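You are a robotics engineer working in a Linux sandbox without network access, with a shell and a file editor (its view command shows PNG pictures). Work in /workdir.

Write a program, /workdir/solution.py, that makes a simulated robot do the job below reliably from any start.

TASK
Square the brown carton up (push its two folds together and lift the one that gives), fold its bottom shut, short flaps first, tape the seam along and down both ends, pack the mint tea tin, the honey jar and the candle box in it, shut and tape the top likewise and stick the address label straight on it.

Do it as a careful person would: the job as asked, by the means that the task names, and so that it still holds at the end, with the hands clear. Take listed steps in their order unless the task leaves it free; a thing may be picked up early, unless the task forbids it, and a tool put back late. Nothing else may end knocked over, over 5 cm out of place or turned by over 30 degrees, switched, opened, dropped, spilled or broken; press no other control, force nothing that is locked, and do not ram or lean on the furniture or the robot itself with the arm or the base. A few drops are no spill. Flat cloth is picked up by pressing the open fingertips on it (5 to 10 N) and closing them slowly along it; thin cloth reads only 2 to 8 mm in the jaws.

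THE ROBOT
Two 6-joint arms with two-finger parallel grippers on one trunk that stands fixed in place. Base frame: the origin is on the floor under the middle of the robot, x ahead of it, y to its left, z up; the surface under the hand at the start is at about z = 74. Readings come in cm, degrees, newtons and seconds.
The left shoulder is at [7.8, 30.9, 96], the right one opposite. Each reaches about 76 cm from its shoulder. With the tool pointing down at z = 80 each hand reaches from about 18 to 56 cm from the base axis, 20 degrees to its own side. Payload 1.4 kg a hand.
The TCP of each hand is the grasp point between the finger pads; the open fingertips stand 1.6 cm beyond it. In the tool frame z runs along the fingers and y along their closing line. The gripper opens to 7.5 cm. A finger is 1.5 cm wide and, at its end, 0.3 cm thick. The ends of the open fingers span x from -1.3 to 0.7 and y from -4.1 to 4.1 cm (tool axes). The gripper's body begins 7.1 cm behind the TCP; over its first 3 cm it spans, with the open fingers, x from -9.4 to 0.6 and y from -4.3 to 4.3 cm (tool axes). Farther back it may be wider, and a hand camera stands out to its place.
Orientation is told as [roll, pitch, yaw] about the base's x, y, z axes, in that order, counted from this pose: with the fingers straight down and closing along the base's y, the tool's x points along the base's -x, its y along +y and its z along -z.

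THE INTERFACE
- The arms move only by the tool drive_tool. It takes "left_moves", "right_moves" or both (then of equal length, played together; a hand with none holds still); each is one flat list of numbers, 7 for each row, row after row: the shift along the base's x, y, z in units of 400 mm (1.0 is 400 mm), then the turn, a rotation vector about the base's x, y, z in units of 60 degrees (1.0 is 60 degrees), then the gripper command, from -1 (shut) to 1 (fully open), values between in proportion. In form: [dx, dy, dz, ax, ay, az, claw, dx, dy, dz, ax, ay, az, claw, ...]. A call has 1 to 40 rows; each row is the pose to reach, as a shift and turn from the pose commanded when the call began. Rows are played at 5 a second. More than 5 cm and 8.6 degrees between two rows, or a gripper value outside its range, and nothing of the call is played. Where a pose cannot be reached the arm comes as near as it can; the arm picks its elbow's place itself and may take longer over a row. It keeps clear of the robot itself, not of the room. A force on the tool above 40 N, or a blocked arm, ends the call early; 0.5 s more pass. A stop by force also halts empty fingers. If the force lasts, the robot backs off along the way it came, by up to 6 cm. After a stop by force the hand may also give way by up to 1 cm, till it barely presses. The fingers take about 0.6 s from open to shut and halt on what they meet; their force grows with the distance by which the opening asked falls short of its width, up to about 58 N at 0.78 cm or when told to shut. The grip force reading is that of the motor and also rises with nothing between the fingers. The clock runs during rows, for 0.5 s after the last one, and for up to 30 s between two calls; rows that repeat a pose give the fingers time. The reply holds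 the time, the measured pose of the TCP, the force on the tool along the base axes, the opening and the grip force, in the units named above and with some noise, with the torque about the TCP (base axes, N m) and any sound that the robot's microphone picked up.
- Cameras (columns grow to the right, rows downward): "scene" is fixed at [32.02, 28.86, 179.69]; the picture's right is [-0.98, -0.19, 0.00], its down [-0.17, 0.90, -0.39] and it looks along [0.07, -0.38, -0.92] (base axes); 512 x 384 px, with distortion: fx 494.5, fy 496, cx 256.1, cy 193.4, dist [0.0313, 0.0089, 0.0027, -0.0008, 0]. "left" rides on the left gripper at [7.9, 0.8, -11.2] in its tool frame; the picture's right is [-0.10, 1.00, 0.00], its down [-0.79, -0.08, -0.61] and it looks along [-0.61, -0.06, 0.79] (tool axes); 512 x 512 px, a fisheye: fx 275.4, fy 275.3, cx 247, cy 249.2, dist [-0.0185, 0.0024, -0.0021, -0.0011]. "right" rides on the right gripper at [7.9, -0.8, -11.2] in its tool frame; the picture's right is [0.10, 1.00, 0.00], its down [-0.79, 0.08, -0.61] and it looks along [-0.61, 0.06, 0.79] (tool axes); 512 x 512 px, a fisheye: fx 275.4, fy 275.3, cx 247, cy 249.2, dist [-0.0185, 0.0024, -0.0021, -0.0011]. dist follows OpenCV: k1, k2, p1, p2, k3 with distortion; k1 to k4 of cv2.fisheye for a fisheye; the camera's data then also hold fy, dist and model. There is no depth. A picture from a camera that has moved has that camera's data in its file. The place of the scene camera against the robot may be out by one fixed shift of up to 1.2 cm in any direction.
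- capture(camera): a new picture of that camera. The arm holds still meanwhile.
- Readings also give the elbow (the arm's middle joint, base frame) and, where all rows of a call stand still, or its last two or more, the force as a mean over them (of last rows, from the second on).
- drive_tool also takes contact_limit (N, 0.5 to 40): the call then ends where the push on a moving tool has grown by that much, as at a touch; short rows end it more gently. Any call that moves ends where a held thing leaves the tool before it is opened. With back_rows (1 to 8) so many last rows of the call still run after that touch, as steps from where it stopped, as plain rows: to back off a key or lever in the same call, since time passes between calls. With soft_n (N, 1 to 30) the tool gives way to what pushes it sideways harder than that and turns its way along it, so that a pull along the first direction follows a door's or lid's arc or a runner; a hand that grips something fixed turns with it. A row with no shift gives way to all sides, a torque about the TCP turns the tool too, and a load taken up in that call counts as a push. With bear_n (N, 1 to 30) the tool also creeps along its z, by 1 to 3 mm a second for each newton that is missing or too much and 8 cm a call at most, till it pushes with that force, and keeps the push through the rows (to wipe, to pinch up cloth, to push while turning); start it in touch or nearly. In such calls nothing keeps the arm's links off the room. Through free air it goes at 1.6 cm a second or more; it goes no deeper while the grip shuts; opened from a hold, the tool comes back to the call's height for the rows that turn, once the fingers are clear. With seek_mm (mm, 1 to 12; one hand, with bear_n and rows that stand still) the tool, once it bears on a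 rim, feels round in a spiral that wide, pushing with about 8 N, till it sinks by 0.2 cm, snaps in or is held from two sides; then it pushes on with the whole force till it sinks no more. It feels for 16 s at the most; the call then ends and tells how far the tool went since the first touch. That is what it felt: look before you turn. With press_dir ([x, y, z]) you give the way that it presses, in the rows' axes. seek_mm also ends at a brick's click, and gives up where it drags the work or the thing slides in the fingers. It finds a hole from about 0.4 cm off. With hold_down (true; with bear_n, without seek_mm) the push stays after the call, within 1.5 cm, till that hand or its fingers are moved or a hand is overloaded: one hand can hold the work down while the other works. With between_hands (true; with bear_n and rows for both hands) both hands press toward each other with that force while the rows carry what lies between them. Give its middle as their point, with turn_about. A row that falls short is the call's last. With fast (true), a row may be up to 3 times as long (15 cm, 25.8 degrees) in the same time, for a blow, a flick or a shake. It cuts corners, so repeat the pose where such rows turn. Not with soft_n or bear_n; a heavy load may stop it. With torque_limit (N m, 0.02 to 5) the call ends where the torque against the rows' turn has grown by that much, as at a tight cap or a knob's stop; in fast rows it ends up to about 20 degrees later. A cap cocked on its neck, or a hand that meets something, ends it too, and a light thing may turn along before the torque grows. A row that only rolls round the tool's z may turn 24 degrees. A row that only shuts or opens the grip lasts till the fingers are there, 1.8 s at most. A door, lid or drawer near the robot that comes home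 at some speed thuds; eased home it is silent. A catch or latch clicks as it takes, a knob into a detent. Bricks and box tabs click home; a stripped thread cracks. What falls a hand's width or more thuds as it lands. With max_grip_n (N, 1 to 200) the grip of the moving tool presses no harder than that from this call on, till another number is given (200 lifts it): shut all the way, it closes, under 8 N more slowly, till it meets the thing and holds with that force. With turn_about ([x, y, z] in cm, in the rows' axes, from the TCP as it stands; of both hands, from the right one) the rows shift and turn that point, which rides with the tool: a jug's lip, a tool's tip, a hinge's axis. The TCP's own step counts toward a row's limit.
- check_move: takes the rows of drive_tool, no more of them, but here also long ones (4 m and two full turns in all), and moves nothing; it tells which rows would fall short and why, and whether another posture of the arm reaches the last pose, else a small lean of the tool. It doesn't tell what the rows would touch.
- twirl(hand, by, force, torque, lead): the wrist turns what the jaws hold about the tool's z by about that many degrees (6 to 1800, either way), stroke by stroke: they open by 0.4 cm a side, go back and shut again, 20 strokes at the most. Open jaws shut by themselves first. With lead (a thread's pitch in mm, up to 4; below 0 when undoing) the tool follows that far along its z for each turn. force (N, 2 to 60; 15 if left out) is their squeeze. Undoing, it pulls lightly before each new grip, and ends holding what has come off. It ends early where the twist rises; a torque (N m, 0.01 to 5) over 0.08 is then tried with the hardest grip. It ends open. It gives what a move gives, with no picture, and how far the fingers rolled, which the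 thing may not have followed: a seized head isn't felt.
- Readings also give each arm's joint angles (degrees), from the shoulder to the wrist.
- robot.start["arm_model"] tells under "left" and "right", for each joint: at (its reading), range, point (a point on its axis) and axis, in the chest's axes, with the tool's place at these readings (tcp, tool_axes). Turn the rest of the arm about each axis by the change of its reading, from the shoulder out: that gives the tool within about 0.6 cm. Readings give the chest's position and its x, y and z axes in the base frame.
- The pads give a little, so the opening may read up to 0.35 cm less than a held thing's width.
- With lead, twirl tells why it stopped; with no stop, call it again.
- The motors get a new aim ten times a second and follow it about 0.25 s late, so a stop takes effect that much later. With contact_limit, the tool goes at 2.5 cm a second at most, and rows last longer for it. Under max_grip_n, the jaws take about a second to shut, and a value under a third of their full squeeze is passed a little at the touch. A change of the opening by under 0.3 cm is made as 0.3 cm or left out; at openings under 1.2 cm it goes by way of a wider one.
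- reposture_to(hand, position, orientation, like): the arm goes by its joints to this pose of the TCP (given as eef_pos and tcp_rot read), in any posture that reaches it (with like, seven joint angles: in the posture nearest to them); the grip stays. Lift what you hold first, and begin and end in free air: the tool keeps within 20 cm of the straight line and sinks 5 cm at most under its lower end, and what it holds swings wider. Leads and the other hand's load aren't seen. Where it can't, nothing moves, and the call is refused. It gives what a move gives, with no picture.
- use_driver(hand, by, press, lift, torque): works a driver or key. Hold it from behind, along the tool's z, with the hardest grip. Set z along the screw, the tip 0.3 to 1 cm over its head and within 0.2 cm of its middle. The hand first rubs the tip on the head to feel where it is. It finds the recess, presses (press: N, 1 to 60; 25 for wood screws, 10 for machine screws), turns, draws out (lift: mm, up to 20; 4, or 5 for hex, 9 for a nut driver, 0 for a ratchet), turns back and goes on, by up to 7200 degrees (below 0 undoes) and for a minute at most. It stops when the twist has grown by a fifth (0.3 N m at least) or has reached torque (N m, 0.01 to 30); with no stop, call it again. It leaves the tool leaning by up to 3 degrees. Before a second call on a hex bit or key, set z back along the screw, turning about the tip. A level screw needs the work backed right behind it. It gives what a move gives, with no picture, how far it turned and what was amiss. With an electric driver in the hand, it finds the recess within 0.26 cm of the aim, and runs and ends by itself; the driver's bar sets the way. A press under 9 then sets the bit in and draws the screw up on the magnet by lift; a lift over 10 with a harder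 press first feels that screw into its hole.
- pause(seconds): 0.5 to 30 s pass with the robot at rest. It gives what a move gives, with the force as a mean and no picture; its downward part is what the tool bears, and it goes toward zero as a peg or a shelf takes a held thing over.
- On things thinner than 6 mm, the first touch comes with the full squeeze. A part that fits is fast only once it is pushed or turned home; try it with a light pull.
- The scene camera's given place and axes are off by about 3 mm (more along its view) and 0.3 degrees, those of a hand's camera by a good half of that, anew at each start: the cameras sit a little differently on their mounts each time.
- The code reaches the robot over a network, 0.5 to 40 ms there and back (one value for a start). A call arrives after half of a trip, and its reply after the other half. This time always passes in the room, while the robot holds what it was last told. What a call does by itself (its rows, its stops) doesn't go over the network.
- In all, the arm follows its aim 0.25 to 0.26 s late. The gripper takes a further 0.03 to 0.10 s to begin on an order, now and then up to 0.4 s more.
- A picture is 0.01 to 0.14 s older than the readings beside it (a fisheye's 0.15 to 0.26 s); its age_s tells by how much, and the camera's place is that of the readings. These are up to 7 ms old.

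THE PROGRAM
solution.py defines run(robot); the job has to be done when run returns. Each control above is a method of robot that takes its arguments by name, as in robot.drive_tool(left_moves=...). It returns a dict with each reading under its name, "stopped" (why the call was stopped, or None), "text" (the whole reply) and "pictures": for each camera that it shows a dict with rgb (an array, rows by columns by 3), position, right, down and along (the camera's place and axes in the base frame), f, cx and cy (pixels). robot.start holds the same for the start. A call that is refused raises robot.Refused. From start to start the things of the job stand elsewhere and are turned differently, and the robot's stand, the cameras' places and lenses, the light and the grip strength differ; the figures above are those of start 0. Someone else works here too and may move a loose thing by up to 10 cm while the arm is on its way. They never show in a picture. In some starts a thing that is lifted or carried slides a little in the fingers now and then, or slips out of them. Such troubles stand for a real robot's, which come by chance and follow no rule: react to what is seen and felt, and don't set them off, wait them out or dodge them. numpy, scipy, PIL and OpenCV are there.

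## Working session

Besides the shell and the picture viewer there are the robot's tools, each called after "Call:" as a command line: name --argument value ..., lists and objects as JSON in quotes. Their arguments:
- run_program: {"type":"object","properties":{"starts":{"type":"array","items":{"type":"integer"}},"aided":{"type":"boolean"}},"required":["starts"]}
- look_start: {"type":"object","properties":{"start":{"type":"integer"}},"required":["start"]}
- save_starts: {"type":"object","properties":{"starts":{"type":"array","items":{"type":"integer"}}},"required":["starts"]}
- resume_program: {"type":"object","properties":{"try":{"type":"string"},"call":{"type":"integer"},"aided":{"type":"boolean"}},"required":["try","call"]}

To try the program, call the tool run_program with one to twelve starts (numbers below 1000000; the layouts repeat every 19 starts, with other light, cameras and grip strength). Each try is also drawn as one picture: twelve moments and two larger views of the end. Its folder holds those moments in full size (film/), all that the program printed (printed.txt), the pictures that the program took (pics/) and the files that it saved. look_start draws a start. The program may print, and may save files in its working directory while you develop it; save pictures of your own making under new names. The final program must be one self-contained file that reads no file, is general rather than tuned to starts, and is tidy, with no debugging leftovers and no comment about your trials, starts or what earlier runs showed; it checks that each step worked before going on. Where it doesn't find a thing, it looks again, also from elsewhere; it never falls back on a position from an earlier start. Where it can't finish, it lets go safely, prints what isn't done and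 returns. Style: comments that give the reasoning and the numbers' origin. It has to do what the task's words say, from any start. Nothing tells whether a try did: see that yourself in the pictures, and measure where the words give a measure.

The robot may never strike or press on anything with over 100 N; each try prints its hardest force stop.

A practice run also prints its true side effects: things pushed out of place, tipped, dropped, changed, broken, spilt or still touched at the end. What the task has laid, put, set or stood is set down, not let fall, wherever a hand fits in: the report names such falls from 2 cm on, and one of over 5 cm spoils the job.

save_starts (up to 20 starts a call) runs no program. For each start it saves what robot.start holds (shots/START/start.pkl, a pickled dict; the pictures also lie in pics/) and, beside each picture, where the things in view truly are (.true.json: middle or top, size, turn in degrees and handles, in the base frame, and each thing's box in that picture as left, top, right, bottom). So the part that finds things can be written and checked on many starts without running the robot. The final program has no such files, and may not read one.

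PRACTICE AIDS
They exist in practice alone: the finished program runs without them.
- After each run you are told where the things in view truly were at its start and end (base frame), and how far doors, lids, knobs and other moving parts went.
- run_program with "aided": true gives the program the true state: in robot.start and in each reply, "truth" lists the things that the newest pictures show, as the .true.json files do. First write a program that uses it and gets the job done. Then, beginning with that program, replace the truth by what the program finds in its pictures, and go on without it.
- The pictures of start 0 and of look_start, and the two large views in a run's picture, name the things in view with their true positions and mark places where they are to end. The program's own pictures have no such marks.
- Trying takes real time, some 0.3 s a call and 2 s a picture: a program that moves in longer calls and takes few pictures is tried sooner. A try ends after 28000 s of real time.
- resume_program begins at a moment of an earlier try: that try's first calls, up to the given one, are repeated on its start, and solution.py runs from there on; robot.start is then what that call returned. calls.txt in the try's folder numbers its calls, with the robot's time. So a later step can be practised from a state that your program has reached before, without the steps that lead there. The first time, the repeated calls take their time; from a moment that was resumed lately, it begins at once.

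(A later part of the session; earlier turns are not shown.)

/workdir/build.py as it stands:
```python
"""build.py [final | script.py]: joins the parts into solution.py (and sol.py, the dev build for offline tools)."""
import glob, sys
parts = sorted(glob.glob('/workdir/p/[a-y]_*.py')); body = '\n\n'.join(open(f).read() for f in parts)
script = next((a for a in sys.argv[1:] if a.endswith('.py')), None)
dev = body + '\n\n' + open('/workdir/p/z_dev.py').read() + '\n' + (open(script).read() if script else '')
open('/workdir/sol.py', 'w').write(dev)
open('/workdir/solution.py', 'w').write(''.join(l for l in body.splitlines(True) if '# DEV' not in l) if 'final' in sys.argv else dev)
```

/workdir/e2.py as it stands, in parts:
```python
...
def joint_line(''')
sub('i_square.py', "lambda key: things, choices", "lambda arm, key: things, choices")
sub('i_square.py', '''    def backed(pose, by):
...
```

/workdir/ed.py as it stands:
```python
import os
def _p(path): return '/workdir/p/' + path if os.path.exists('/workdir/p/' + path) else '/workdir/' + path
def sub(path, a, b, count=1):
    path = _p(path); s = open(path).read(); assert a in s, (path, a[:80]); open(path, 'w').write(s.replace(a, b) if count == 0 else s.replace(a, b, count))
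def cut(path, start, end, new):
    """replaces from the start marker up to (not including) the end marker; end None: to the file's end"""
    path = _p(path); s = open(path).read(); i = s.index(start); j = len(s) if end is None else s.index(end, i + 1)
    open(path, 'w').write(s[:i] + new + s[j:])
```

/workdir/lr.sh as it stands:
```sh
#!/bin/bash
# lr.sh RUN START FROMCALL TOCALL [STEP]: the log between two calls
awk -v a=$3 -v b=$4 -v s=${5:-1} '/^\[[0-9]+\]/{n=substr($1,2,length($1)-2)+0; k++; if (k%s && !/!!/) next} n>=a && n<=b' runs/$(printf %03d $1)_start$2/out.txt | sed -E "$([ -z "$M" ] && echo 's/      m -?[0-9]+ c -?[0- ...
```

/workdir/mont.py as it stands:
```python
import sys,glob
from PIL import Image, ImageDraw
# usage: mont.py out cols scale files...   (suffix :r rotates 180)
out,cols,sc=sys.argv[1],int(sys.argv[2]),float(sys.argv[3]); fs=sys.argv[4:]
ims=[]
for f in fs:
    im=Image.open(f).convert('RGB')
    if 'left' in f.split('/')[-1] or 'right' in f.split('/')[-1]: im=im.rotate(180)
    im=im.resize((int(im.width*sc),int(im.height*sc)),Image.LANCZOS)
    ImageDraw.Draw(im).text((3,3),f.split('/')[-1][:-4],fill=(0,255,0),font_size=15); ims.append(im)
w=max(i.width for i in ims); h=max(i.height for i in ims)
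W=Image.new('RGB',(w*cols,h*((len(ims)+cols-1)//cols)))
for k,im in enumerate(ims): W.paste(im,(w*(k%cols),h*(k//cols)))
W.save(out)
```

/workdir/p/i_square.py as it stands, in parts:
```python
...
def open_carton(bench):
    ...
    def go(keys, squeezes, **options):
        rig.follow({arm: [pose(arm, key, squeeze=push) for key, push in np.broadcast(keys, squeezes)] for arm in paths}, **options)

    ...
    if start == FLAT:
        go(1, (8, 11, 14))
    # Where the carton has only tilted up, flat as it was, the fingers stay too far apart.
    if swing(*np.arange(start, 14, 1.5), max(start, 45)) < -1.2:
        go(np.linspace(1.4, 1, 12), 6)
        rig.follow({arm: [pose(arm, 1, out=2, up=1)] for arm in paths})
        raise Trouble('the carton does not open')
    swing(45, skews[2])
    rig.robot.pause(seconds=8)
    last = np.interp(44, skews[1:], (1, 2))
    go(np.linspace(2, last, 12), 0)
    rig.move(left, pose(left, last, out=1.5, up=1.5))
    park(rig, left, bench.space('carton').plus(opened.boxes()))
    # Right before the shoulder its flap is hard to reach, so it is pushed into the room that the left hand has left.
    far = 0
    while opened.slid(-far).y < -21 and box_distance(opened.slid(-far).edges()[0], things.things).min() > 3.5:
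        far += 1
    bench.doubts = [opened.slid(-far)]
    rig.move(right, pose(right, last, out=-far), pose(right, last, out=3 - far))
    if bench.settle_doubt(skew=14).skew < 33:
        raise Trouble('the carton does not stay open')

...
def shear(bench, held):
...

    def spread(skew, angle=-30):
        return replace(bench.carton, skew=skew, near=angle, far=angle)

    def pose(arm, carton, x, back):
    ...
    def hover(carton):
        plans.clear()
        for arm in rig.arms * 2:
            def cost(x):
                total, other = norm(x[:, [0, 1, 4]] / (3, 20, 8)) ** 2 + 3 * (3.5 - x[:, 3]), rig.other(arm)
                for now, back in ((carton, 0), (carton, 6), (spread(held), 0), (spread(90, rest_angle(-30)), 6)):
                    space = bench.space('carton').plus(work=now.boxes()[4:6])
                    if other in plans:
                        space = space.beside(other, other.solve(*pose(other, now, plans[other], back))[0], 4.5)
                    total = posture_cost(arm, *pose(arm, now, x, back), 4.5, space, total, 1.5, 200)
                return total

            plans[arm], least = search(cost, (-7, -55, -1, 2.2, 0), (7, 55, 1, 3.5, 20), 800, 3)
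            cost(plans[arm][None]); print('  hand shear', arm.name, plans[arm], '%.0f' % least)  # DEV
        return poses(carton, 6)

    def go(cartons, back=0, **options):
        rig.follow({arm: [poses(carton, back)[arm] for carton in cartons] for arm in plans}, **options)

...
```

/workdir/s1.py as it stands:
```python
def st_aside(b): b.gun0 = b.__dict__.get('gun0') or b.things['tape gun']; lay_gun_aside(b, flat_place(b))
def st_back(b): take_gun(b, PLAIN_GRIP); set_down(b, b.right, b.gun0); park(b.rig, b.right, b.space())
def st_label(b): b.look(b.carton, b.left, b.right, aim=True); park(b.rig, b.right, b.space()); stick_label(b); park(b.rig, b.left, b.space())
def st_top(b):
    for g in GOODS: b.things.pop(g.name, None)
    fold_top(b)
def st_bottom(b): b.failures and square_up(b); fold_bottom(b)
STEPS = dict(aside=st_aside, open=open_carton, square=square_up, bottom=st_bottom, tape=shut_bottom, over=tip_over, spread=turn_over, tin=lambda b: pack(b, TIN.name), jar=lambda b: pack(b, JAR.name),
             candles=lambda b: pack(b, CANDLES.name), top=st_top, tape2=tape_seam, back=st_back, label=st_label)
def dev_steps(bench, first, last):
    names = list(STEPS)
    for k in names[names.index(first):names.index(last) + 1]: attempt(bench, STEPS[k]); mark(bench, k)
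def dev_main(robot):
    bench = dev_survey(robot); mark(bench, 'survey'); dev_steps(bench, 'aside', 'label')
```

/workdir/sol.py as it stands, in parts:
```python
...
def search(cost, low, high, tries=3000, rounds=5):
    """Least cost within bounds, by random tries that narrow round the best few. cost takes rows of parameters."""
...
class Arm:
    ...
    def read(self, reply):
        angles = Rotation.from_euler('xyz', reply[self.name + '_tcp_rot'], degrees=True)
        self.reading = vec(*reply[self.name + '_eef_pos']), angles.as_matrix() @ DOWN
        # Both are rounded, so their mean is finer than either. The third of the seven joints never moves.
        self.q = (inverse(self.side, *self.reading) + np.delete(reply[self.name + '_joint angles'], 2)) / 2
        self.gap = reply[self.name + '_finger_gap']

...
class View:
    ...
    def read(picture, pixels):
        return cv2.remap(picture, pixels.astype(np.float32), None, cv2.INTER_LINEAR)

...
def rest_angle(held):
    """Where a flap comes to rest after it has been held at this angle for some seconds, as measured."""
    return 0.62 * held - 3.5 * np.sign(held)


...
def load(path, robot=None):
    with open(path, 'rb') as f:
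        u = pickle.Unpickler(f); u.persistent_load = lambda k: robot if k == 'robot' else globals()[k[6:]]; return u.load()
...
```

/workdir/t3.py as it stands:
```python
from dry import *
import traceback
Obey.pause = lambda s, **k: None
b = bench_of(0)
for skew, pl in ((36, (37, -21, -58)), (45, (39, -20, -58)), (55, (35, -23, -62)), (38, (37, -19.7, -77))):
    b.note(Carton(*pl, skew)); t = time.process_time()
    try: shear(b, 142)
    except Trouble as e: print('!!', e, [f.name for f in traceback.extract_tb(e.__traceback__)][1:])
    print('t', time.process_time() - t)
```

```bash
cd /workdir && ./lr.sh 94 7 106 120 | cut -c1-150; grep -n "def flap_angle" -A22 p/f_see.py
```

```text
[106] r 38.7 -51.5 74.6 e -0.3 2.0 -0.2 | l 35.5 -13.6 74.1 e -1.0 0.2 0.1 | th=2 34.9 -24.1 74.2 y-85 t0
[107] r 38.3 -47.0 83.2 e 0.5 -0.0 0.7 | l 35.5 -13.6 74.1 e -0.1 -0.6 -0.0 | th=41 35.3 -25.2 74.2 y-85 t0
  slack 0.5
[108] r 37.1 -33.1 87.4 e 0.1 0.9 1.4 | l 35.5 -13.6 74.1 e -0.1 -0.4 -0.1 | lt=3 th=106 35.3 -25.2 74.3 y-85 t1
  slack 1.2
[110] r 38.3 -47.2 83.0 e 0.1 -0.7 0.3 | l 35.5 -13.6 74.1 e 0.0 -0.4 -0.0 | th=39 35.3 -25.2 74.2 y-85 t0
[111] l 35.3 -12.1 75.6 e 0.0 0.0 -0.1 | th=39 35.3 -25.1 74.2 y-85 t0
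[112] l 27.4 44.5 103.2 e 0.2 0.1 0.2 | th=39 35.3 -25.1 74.2 y-85 t0
[113] r 38.6 -50.2 83.0 e 0.0 -0.3 -0.0 | th=39 35.3 -25.1 74.2 y-85 t0
[114] l 38.8 -15.7 98.2 e -0.3 -0.5 -0.3 | th=39 35.3 -25.1 74.2 y-85 t0
[116] r 34.0 -32.2 99.2 e 0.1 -0.2 -0.0 | th=39
  LOOK carton 35.0 -30.6 -85.3 skew 40 moved -1.8 -0.9 -0.2 score 0.53 (0.14) err 0.1 0.3 0.0 -0.3
MARK open call 118 cpu 20 clock None
  place carton 35.2 -22.2 -58.2 cost 16.3
[119] l 27.4 44.5 103.2 e -0.2 0.1 0.0 | th=39
[120] r 27.6 -44.3 102.8 e 0.0 0.1 0.2 | th=39
  hand stand the carton up right [-2.1  7.2  0.2  3.3 48.   7.1] (204) 189
  !! RETRY neither hand can stand the carton up ['square_up', 'stand_up', 'approach', 'hover', 'best_hand']
142:def flap_angle(views, carton, name, low, high):
143-    """The angle in this range at which the pictures show the flap's edges best, and its score."""
144-    panel = 4 + (SHORT + LONG).index(name)
145-    angles = np.arange(low, high + 1, 1.5)
146-    points, directions = replace(carton, **{name: angles}).edges(CARTON_MARKS[:, 0] == panel)
147-    boxes = [solid for i, solid in enumerate(carton.boxes()) if i != panel]
148-    found = seen = 0
149-    for view in views:
150-        weights = view.sees(points.reshape(-1, 3), boxes).reshape(len(angles), -1)
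151-        found, seen = found + (view.edge_match(points, directions, 1.5) * weights).sum(1), seen + weights.sum(1)
152-    score = found / np.maximum(seen, 0.5 * len(views) * points.shape[1])
153-    return angles[score.argmax()], score.max()
```

```bash
cd /workdir && cat > /tmp/e.py <<'E'
from ed import *
sub('i_square.py', "for now, back in ((carton, 0), (carton, 6), (spread(held), 0), (spread(90, rest_angle(-30)), 6)):", "for now, back in ((carton, 0), (carton, 6), (spread(held, -55), 0), (after, 6)):")
sub('i_square.py', "    def spread(skew, angle=-30):\n        return replace(bench.carton, skew=skew, near=angle, far=angle)\n", "    def spread(skew, angle=-20):\n        return replace(bench.carton, skew=skew, near=angle, far=angle)\n")
sub('i_square.py', "        plans.clear()\n", "        plans.clear()\n        after = spread(90)\n")
sub('i_square.py', """    rig.robot.pause(seconds=8)
    for arm in rig.arms:
        arm.trim = np.zeros(6)
    after = spread(90, rest_angle(-30) + 1)
    go([spread(skew) for skew in np.linspace(held, 90, 10)] + [after])
""", """    # A new crease takes twice the force until it breaks at about 35 degrees; a pushing finger would slip then.
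    go([spread(held, -55)], hold=3)
    go([spread(held, -5)])
    rig.robot.pause(seconds=6)
    for arm in rig.arms:
        arm.trim = np.zeros(6)
    after = spread(90)
    go([spread(skew) for skew in np.linspace(held, 90, 10)])
""")
E
python3 /tmp/e.py; python3 build.py s1.py; python3 t3.py | grep -v "^t" | sed 's/      / /g' | awk 'NR%4==3||NR%4==0'
```

```text
 m 21 c 0.7 m 2 c 2.8 m 38 c 4.5 m 32 c 4.9  hand shear left [ 1.  55.   0.5  3.1 19.6] 23
 m 19 c 1.0 m 14 c 3.3 m 7 c 3.0 m 20 c 8.0  hand shear right [ -3.3 -20.7  -1.    3.2  16.6] 10
 m 24 c 1.3 m 6 c 3.2 m 36 c 4.6 m 30 c 5.0  hand shear left [ 1.3 55.   1.   3.5 12.8] 12
 m 28 c 1.2 m 16 c 2.9 m 12 c 4.5 m 25 c 9.0  hand shear right [ -1.5 -18.1  -0.6   3.5  13.5] 5
 m 27 c 1.6 m 11 c 2.8 m 35 c 5.8 m 28 c 6.2  hand shear left [ 2.3 52.8  0.8  3.2  4. ] 9
 m 26 c 1.4 m 12 c 2.2 m 13 c 4.3 m 19 c 7.5  hand shear right [  0.1 -13.6  -0.9   3.5  11.5] 3
 m 23 c 0.7 m 1 c 2.4 m 19 c 5.1 m 7 c 7.7  hand shear left [ 4.4 55.   1.   3.1 14. ] 24
 m 43 c 0.8 m 29 c 2.5 m 6 c 2.1 m 22 c 8.2  hand shear right [-3.4 23.7  0.9  3.5 17.8] 13
```

```bash
cd /workdir && M=1 ./lr.sh 94 5 272 300 | cut -c1-220; echo; ./lr.sh 94 9 226 289 | grep -E "LOOK|FLAPS|hand|place"; grep -a "place carton\|hand pose" runs/094_start{0,4,9,12,15,18}/out.txt | cut -c1-100 | sed 's/runs.094_//; s/.out.txt//' | awk '{printf "%s;", $0} END {print ""}' | sed 's/  */ /g'
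```

```text
[272] r 39.6 -62.5 74.9 e -0.1 0.1 -0.0 | rb=94 fb=52 th=87 30.4 -26.8 86.4 y-64 t90
[273] r 39.6 -62.5 74.9 e -0.0 0.1 0.0 gap 2.17 | rb=94 fb=52 th=87 30.4 -26.8 86.4 y-64 t90
[274] r 39.6 -62.5 80.9 e 0.4 -0.3 0.2 gap 2.17 | rb=94 fb=52 Bb=53 th=87 30.4 -26.8 86.4 y-64 t90
[275] l 37.9 -9.3 103.9 e 0.0 -0.4 -0.1 | lb=89 Bb=53 fb=52 rb=94 th=87 30.4 -26.8 86.4 y-64 t90
  LOOK carton 37.5 -23.0 -64.6 skew 88 moved -0.2 0.2 -0.3 score 0.45 err -0.4 -0.2 0.0 -0.6
  hand pose left [ 2.5 -5.3 -8.1] 2
[278] l 34.5 -16.6 98.0 e -0.1 -0.2 -0.0 | lb=89 fb=52 Bb=53 rb=94 th=87 30.4 -26.8 86.4 y-64 t90
[279] l 34.5 -16.6 98.0 e 0.1 -0.2 0.1 | lb=89 fb=52 Bb=53 rb=94 th=87 30.4 -26.8 86.4 y-64 t90
[280] l 34.5 -16.6 98.0 e 0.1 -0.2 0.1 | lb=89 fb=52 Bb=53 rb=94 th=87 30.4 -26.8 86.4 y-64 t90
[281] l 34.5 -16.6 98.0 e 0.2 -0.2 0.0 | lb=89 fb=52 Bb=53 rb=94 th=87 30.4 -26.8 86.4 y-64 t90
[282] l 34.5 -16.6 91.5 e -0.8 1.4 0.2 | rb=94 th=87 30.3 -26.8 86.4 y-64 t90
[283] r 51.6 -48.0 97.6 e 0.0 -0.2 -0.6 gap 2.17 | rb=94 th=87 30.3 -26.8 86.4 y-64 t90
[284] r 51.6 -48.0 97.6 e -0.1 0.0 -0.5 gap 2.17 | rb=94 th=87 30.3 -26.8 86.4 y-64 t90
[285] r 51.6 -48.0 97.6 e -0.1 0.1 -0.5 gap 2.17 | rb=94 th=87 30.3 -26.8 86.4 y-64 t90
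[286] r 51.6 -48.0 97.6 e -0.1 0.0 -0.2 gap 2.17 | rb=94 th=87 30.3 -26.8 86.4 y-64 t90
[287] r 43.0 -29.8 111.1 e -0.7 0.3 -0.3 gap 2.17 | rb=94 th=88 30.3 -26.8 86.4 y-64 t90 !! None heard: rip, rip, snap
  roller 1.1 -1.1 6.2 want [  2.    6.3 100.   -0.7  -5. ] heard: rip, rip, snap
[288] l 34.5 -16.6 94.5 e 0.1 -0.2 0.1 | rb=94 th=88 30.3 -26.8 86.4 y-64 t90
  hand pose left [-0.7 -8.8 -4.7] 21
[289] l 39.3 -14.4 95.5 e 0.2 0.2 -0.6 | rb=94 th=88 30.3 -26.8 86.4 y-64 t90
[290] l 39.3 -14.4 95.5 e -0.0 0.1 -0.5 | rb=94 th=88 30.3 -26.8 86.4 y-64 t90
[291] l 39.3 -14.4 95.5 e 0.1 -0.1 -0.2 | rb=94 th=88 30.3 -26.8 86.4 y-64 t90
[292] l 39.3 -14.4 95.5 e 0.1 -0.1 -0.2 | rb=94 th=88 30.3 -26.8 86.4 y-64 t90
[293] l 39.3 -14.4 91.5 e -0.7 0.9 0.1 | rb=94 th=88 30.1 -26.9 86.4 y-64 t90
[294] r 28.9 -0.2 110.7 e -0.0 0.0 -0.0 gap 2.17 | rb=94 th=88 30.1 -26.9 86.4 y-64 t90 !! None right hand out of reach, approached as far as the arm can: row 36 (row 36: the arm w
  !! RETRY right hand out of reach, approached as far as the arm can: row 36 (row 36: the arm would meet the other arm; short by 1.0 cm and 2.0 degrees) ['shut_bottom', 'tape_seam'
[295] l 38.6 -13.5 91.7 e -0.0 0.0 -0.0 | rb=94 th=88 30.1 -26.9 86.4 y-64 t90 !! None left hand out of reach, approached as far as the arm can: row 1 (row 1: the arm would meet th
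[296] r 25.1 -0.3 111.8 e 0.4 0.2 2.9 gap 2.17 | rb=94 ft=2 th=88 30.1 -26.9 86.4 y-64 t90
[297] l 38.4 -11.9 95.4 e -0.3 0.5 -3.3 | rb=94 th=88 29.5 -25.4 87.6 y-64 t90
[298] l 28.5 47.5 104.1 e -2.6 3.6 -10.2 | th=88 52.1 -4.7 89.5 y-18 t180 !! None heard: snap
[299] r 32.8 -59.5 112.9 e 0.0 0.0 -0.0 gap 2.17 | 52.1 -4.7 89.5 y-18 t180 !! None right hand out of reach, approached as far as the arm can: row 38 (row 38: joint 4 at its end (1
  !! RETRY right hand out of reach, approached as far as the arm can: row 38 (row 38: joint 4 at its end (1 is at the shoulder); short by 3.0 cm and 6.0 degrees) ['withdraw', 'set_
[300] l 28.5 47.5 104.1 e -2.7 3.7 -10.2 | 52.1 -4.7 89.5 y-18 t180

  LOOK carton 42.1 -19.8 -69.2 skew 88 moved 5.1 0.5 -10.3 score 0.49 err -0.1 0.1 0.0 -0.2
  FLAPS near 32 (0.49) far 51 (0.73) | true fb=32 lb=95 Bb=53 rb=92 th=87 34.5 -22.1 86.4 y-69 t90
  LOOK carton 42.9 -19.4 -70.5 skew 88 moved 0.8 0.4 -1.3 score 0.51 err -0.0 0.1 0.0 -0.5
  FLAPS near 54 (0.47) far 51 (0.68) | true fb=53 lb=95 Bb=53 rb=92 th=87 35.1 -21.5 86.4 y-70 t90
  LOOK tape gun 34.3 -63.3 9.4  moved -0.0 -0.1 -0.6 score 0.60 err -0.1 -0.1 0.0 -0.6
  LOOK carton 42.9 -19.5 -71.0 skew 88 moved 0.0 -0.0 -0.5 score 0.45 err 0.0 0.0 0.0 -1.0
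  hand pose left [ 1.9 -5.6 -8.1] 1
  hand pose left [-0.2 -8.8 -4.7] 574
start0: place carton 41.0 -30.5 -88.5 cost 1.8;start0: place carton 41.5 -30.5 -90.1 cost 1.8;start0: place carton 36.8 -20.7 -58.3 cost 0.2;start0: place carton 36.9 -20.9 -58.0 cost 0.2;start0: hand pose left [ 2.6 -3.9 -8.8] 1;start0: hand pose left [-0.9 -8.1 -5.7] 2;start0: place carton 39.0 -16.7 -77.3 cost 9.4;start0: hand pose left [ 1.7 -2.2 -9.6] 0;start4: place carton 39.2 -32.3 -87.6 cost 2.6;start4: place carton 38.7 -32.2 -88.3 cost 2.6;start4: place carton 36.4 -21.5 -58.3 cost 0.1;start4: place carton 36.3 -21.6 -57.7 cost 0.1;start4: place carton 36.2 -21.4 -58.6 cost 0.0;start4: hand pose left [ 1.6 -5.6 -8.1] 1;start4: hand pose left [-0.6 -8.8 -4.7] 219;start4: hand pose left [-1.5 -7.3 -6.7] 3;start4: hand pose left [-2.5 -8.5 -4.7] 1700;start4: hand pose left [-0.9 -3.3 -9.4] 0;start9: place carton 38.1 -26.5 -92.2 cost 0.4;start9: place carton 38.1 -26.1 -91.9 cost 0.3;start9: place carton 36.7 -21.4 -55.3 cost 8.5;start9: hand pose left [ 1.9 -5.6 -8.1] 1;start9: hand pose left [-0.2 -8.8 -4.7] 574;start9: hand pose left [ 1.9 -5.6 -8.1] 1;start9: hand pose left [-0.2 -8.8 -4.7] 581;start9: hand pose left [ 1.9 -5.6 -8.1] 1;start9: hand pose left [-0.2 -8.8 -4.7] 594;start9: hand pose left [ 1.9 -5.6 -8.1] 1;start9: hand pose left [-0.2 -8.8 -4.7] 595;start12: place carton 39.0 -19.9 -89.7 cost 0.0;start12: place carton 39.0 -20.1 -90.0 cost 0.0;start12: place carton 36.2 -20.8 -58.2 cost 0.0;start12: hand pose left [ 2.8 -4.5 -8.5] 1;start12: hand pose left [-1.2 -8.7 -4.7] 4;start12: place carton 38.6 -12.1 -76.4 cost 0.1;start12: place carton 38.5 -12.1 -76.5 cost 0.1;start12: hand pose left [ 0.6 -2.7 -9.6] 0;start15: place carton 41.0 -32.3 -89.0 cost 2.5;start15: place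 carton 41.2 -32.3 -88.9 cost 2.5;start15: place carton 36.2 -22.0 -58.1 cost 0.1;start15: hand pose left [ 2.6 -3.9 -8.8] 1;start15: hand pose left [-1.1 -8.8 -4.7] 4;start15: place carton 40.0 -16.4 -73.8 cost 70.1;start15: place carton 39.7 -17.3 -77.3 cost 41.6;start18: place carton 41.3 -22.0 -84.8 cost 0.3;start18: place carton 41.6 -22.0 -84.4 cost 0.3;start18: place carton 36.8 -21.0 -58.0 cost 0.2;start18: place carton 36.7 -20.9 -57.7 cost 0.2;start18: hand pose left [ 3.1 -5. -8.1] 1;start18: hand pose left [-1.2 -8.1 -5.7] 3;
```

```bash
cd /workdir && for s in 0 12 15 18; do echo "== $s"; grep -a "roller\|TAPE" runs/094_start$s/out.txt | sed -E 's/want \[[^]]*\]//' | cut -c1-150; done;  python3 mont.py v/a.png 4 0.75 $(for s in 0 12 15 18; do python3 - <<E
import glob,re
L=open('runs/094_start$s/out.txt').read()
n=int(re.search(r'MARK tape call (\d+)',L).group(1))
import sys; sys.path.insert(0,'.')
import sol
P=sol.load('runs/094_start$s/pics.pkl'); F=sorted(glob.glob('runs/094_start$s/pics/*.png'), key=lambda f:int(f.split('/')[-1].split('_')[0]))
F=F[-len(P):]
k=[i for i,c in enumerate(P) if c.n<=n][-3:-1]
print(*[F[i] for i in k])
E
done)
```

```text
== 0
  roller 1.5 -0.5 6.4  heard: rip, rip, rip
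  roller -13.7 -0.1 4.6  heard: rip, rip, ripheard: snap
  roller -11.4 0.1 -0.3  
  roller -15.7 -0.1 9.2  
  TAPE right end 26 0 0 0 0 0 0 0 0 0 0 0 0 0 0 0 [0.  0.1 0. ]
  TAPE seam 0 0 0 0 0 0 0 0 0 0 0 0 19 32 23 23 23 23 23 24 24 [0.7 1.  0.4]
  TAPE left end 0 0 0 0 0 1 0 0 0 0 0 0 1 0 0 0 [1. 0. 0.]
  roller 1.8 -2.2 4.0  heard: rip, snap
  roller -10.4 -2.0 6.2  heard: rip, snap
  roller -5.6 -2.6 1.1  
  roller -16.4 0.2 9.3  
  TAPE right end 0 0 0 0 0 0 0 0 0 0 0 0 0 0 0 0 [0. 0. 0.]
  TAPE seam -3 0 0 0 0 0 0 0 0 0 0 6 11 9 9 1 -1 -1 0 6 1 [1.  1.  0.6]
  TAPE left end -4 -8 -6 -1 0 2 2 1 2 0 -2 1 0 0 0 0 [1. 0. 0.]
== 12
  roller 1.7 0.1 6.5  heard: rip, rip, rip
  roller -14.6 0.2 3.9  heard: rip, rip, ripheard: rip, rip, rip
  roller -12.3 0.5 -0.5  heard: snap, rip, snap
  roller -16.9 0.5 9.0  heard: snap, rip, snap
  TAPE right end 29 38 38 37 37 35 35 35 35 32 18 5 1 0 0 0 [0.  0.9 0. ]
  TAPE seam 1 0 11 32 31 31 30 30 29 29 29 28 29 15 15 15 15 15 17 25 22 [0.7 1.  1. ]
  TAPE left end 0 -1 0 31 51 54 55 54 54 54 46 11 0 -1 -1 0 [1.  0.  0.1]
  roller 1.6 0.4 6.2  heard: rip, snap, rip, rip, rip
  roller -14.5 0.1 3.0  heard: rip, snap, rip, rip, ripheard: rip, rip
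  roller -7.9 -0.7 -1.0  
  roller -16.9 0.9 8.4  heard: snap
  TAPE right end 27 0 0 0 0 0 0 0 0 0 0 0 0 0 0 0 [0.  0.  0.1]
  TAPE seam 0 0 13 24 25 26 27 28 32 31 30 33 36 33 27 23 28 26 27 24 19 [0.7 1.  1. ]
  TAPE left end 0 0 0 1 1 1 2 11 29 32 31 31 33 34 31 18 [1. 0. 1.]
== 15
  roller 1.4 0.1 6.6  heard: rip, rip, rip
  roller -14.9 0.1 3.7  heard: rip, rip, ripheard: rip, rip, rip, rip
  roller -12.3 1.0 -0.0  heard: rip, snap
  roller -17.3 0.6 9.3  heard: rip, snap
  TAPE right end 37 37 39 37 38 36 36 35 30 16 3 1 2 0 0 0 [0. 1. 0.]
  TAPE seam 47 45 43 40 37 34 32 29 27 26 26 26 26 26 26 4 -3 -3 -4 -2 -2 [0.7 1.  0. ]
  TAPE left end 53 52 51 52 51 52 53 53 52 43 9 0 0 0 -1 0 [1. 0. 0.]
== 18
  roller 1.1 -1.0 5.6  heard: rip
  roller -13.4 -0.3 4.1  heard: ripheard: snap, rip
  roller -10.2 1.6 4.0  
  roller -15.7 -0.2 8.7  heard: rip
  TAPE right end 0 0 0 0 0 0 0 0 0 0 0 0 0 0 0 0 [0.  0.1 0. ]
  TAPE seam 3 1 1 2 0 7 6 4 1 -1 -1 -4 -4 -1 0 1 0 1 2 2 5 [0.8 1.  0.9]
  TAPE left end 30 29 31 1 0 0 0 0 0 1 0 0 0 0 0 0 [1.  0.  0.1]
```

View /workdir/v/a.png

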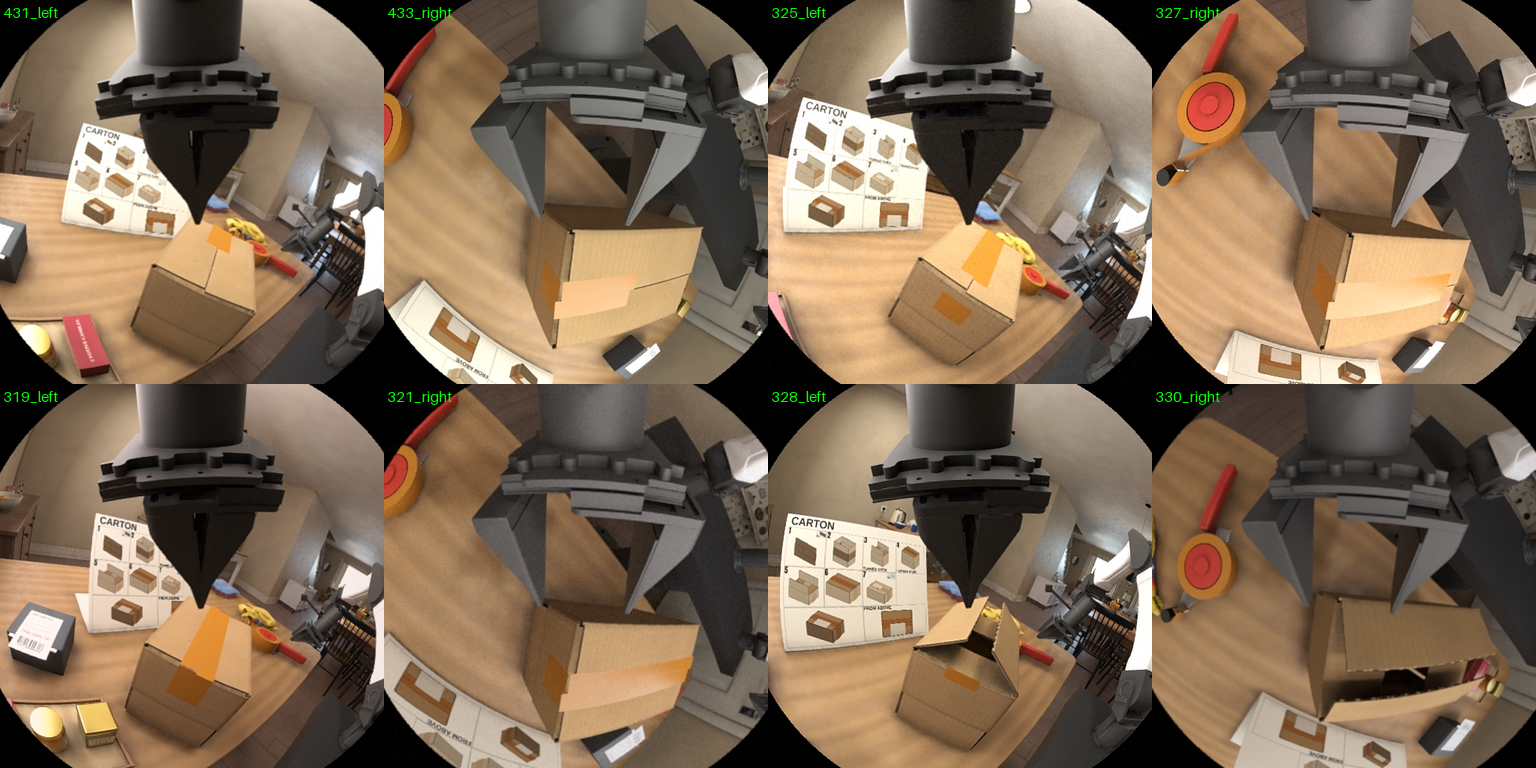

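```bash
cd /workdir; wc -l p/*.py; cat s1.py; cat p/n_run.py
```

```text
   218 p/a_base.py
   262 p/b_robot.py
   300 p/c_plan.py
    92 p/d_calib.py
   170 p/e_things.py
   153 p/f_see.py
   166 p/g_bench.py
    92 p/h_gun.py
   304 p/i_square.py
   124 p/j_flaps.py
   113 p/k_tape.py
    86 p/l_pack.py
    68 p/m_label.py
    51 p/n_run.py
    70 p/z_dev.py
  2269 total
def st_aside(b): b.gun0 = b.__dict__.get('gun0') or b.things['tape gun']; lay_gun_aside(b, flat_place(b))
def st_back(b): take_gun(b, PLAIN_GRIP); set_down(b, b.right, b.gun0); park(b.rig, b.right, b.space())
def st_label(b): b.look(b.carton, b.left, b.right, aim=True); park(b.rig, b.right, b.space()); stick_label(b); park(b.rig, b.left, b.space())
def st_top(b):
    for g in GOODS: b.things.pop(g.name, None)
    fold_top(b)
def st_bottom(b): b.failures and square_up(b); fold_bottom(b)
STEPS = dict(aside=st_aside, open=open_carton, square=square_up, bottom=st_bottom, tape=shut_bottom, over=tip_over, spread=turn_over, tin=lambda b: pack(b, TIN.name), jar=lambda b: pack(b, JAR.name),
             candles=lambda b: pack(b, CANDLES.name), top=st_top, tape2=tape_seam, back=st_back, label=st_label)
def dev_steps(bench, first, last):
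    names = list(STEPS)
    for k in names[names.index(first):names.index(last) + 1]: attempt(bench, STEPS[k]); mark(bench, k)
def dev_main(robot):
    bench = dev_survey(robot); mark(bench, 'survey'); dev_steps(bench, 'aside', 'label')
# ---------------------------------------------------------------- the job

def bottom_place(bench):
    # There has to be room for the carton to be sheared both ways, and behind it for it to be tipped over.
    room = [grid([-15, 15], [-5, 5], [3, 20]), grid([-11, -4, 4, 11], [14], [0.1]), grid([-11, -4, 4, 11], [19], [13])]
    return work_place(bench, Carton(0, 0, 0), (36, -21, -58), (3, 3, 4), balls(np.vstack(room), 2))


def top_place(bench):
    # The flaps are spread over the goods' heads, but must leave the hand a way to them.
    return work_place(bench, Carton(0, 0, 0, under=90), (38, -12, -74), (3, 2, 10), balls(rectangle(0, 0, 8, LENGTH + 6, WIDTH + 6, 4)[:, 0], 3))


def square_up(bench):
    open_carton(bench)
    stand_up(bench, bottom_place(bench))
    set_square(bench)


def shut_bottom(bench):
    if max(bench.carton.near, bench.carton.far) < 70:
        if bench.failures:
            square_up(bench)
        fold_bottom(bench)
    tape_seam(bench)


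def turn_over(bench):
    tip_over(bench)
    stand_up(bench, top_place(bench))
    spread_flaps(bench)
    park(bench.rig, bench.right, bench.space())


def shut_top(bench):
    fold_top(bench)


def attempt(bench, step):
    """Runs a step. Each step starts from what it sees, so after a failure it can be run again."""
    for bench.failures in range(4):
        try:
            if bench.failures:
                withdraw(bench)
            if bench.doubts:
                bench.settle_doubt(skew=8)
            return step(bench)
        except Trouble as trouble:
            print('  !! RETRY', trouble, [f.name for f in traceback.extract_tb(trouble.__traceback__)][1:])  # DEV
            last = trouble
    raise last
```

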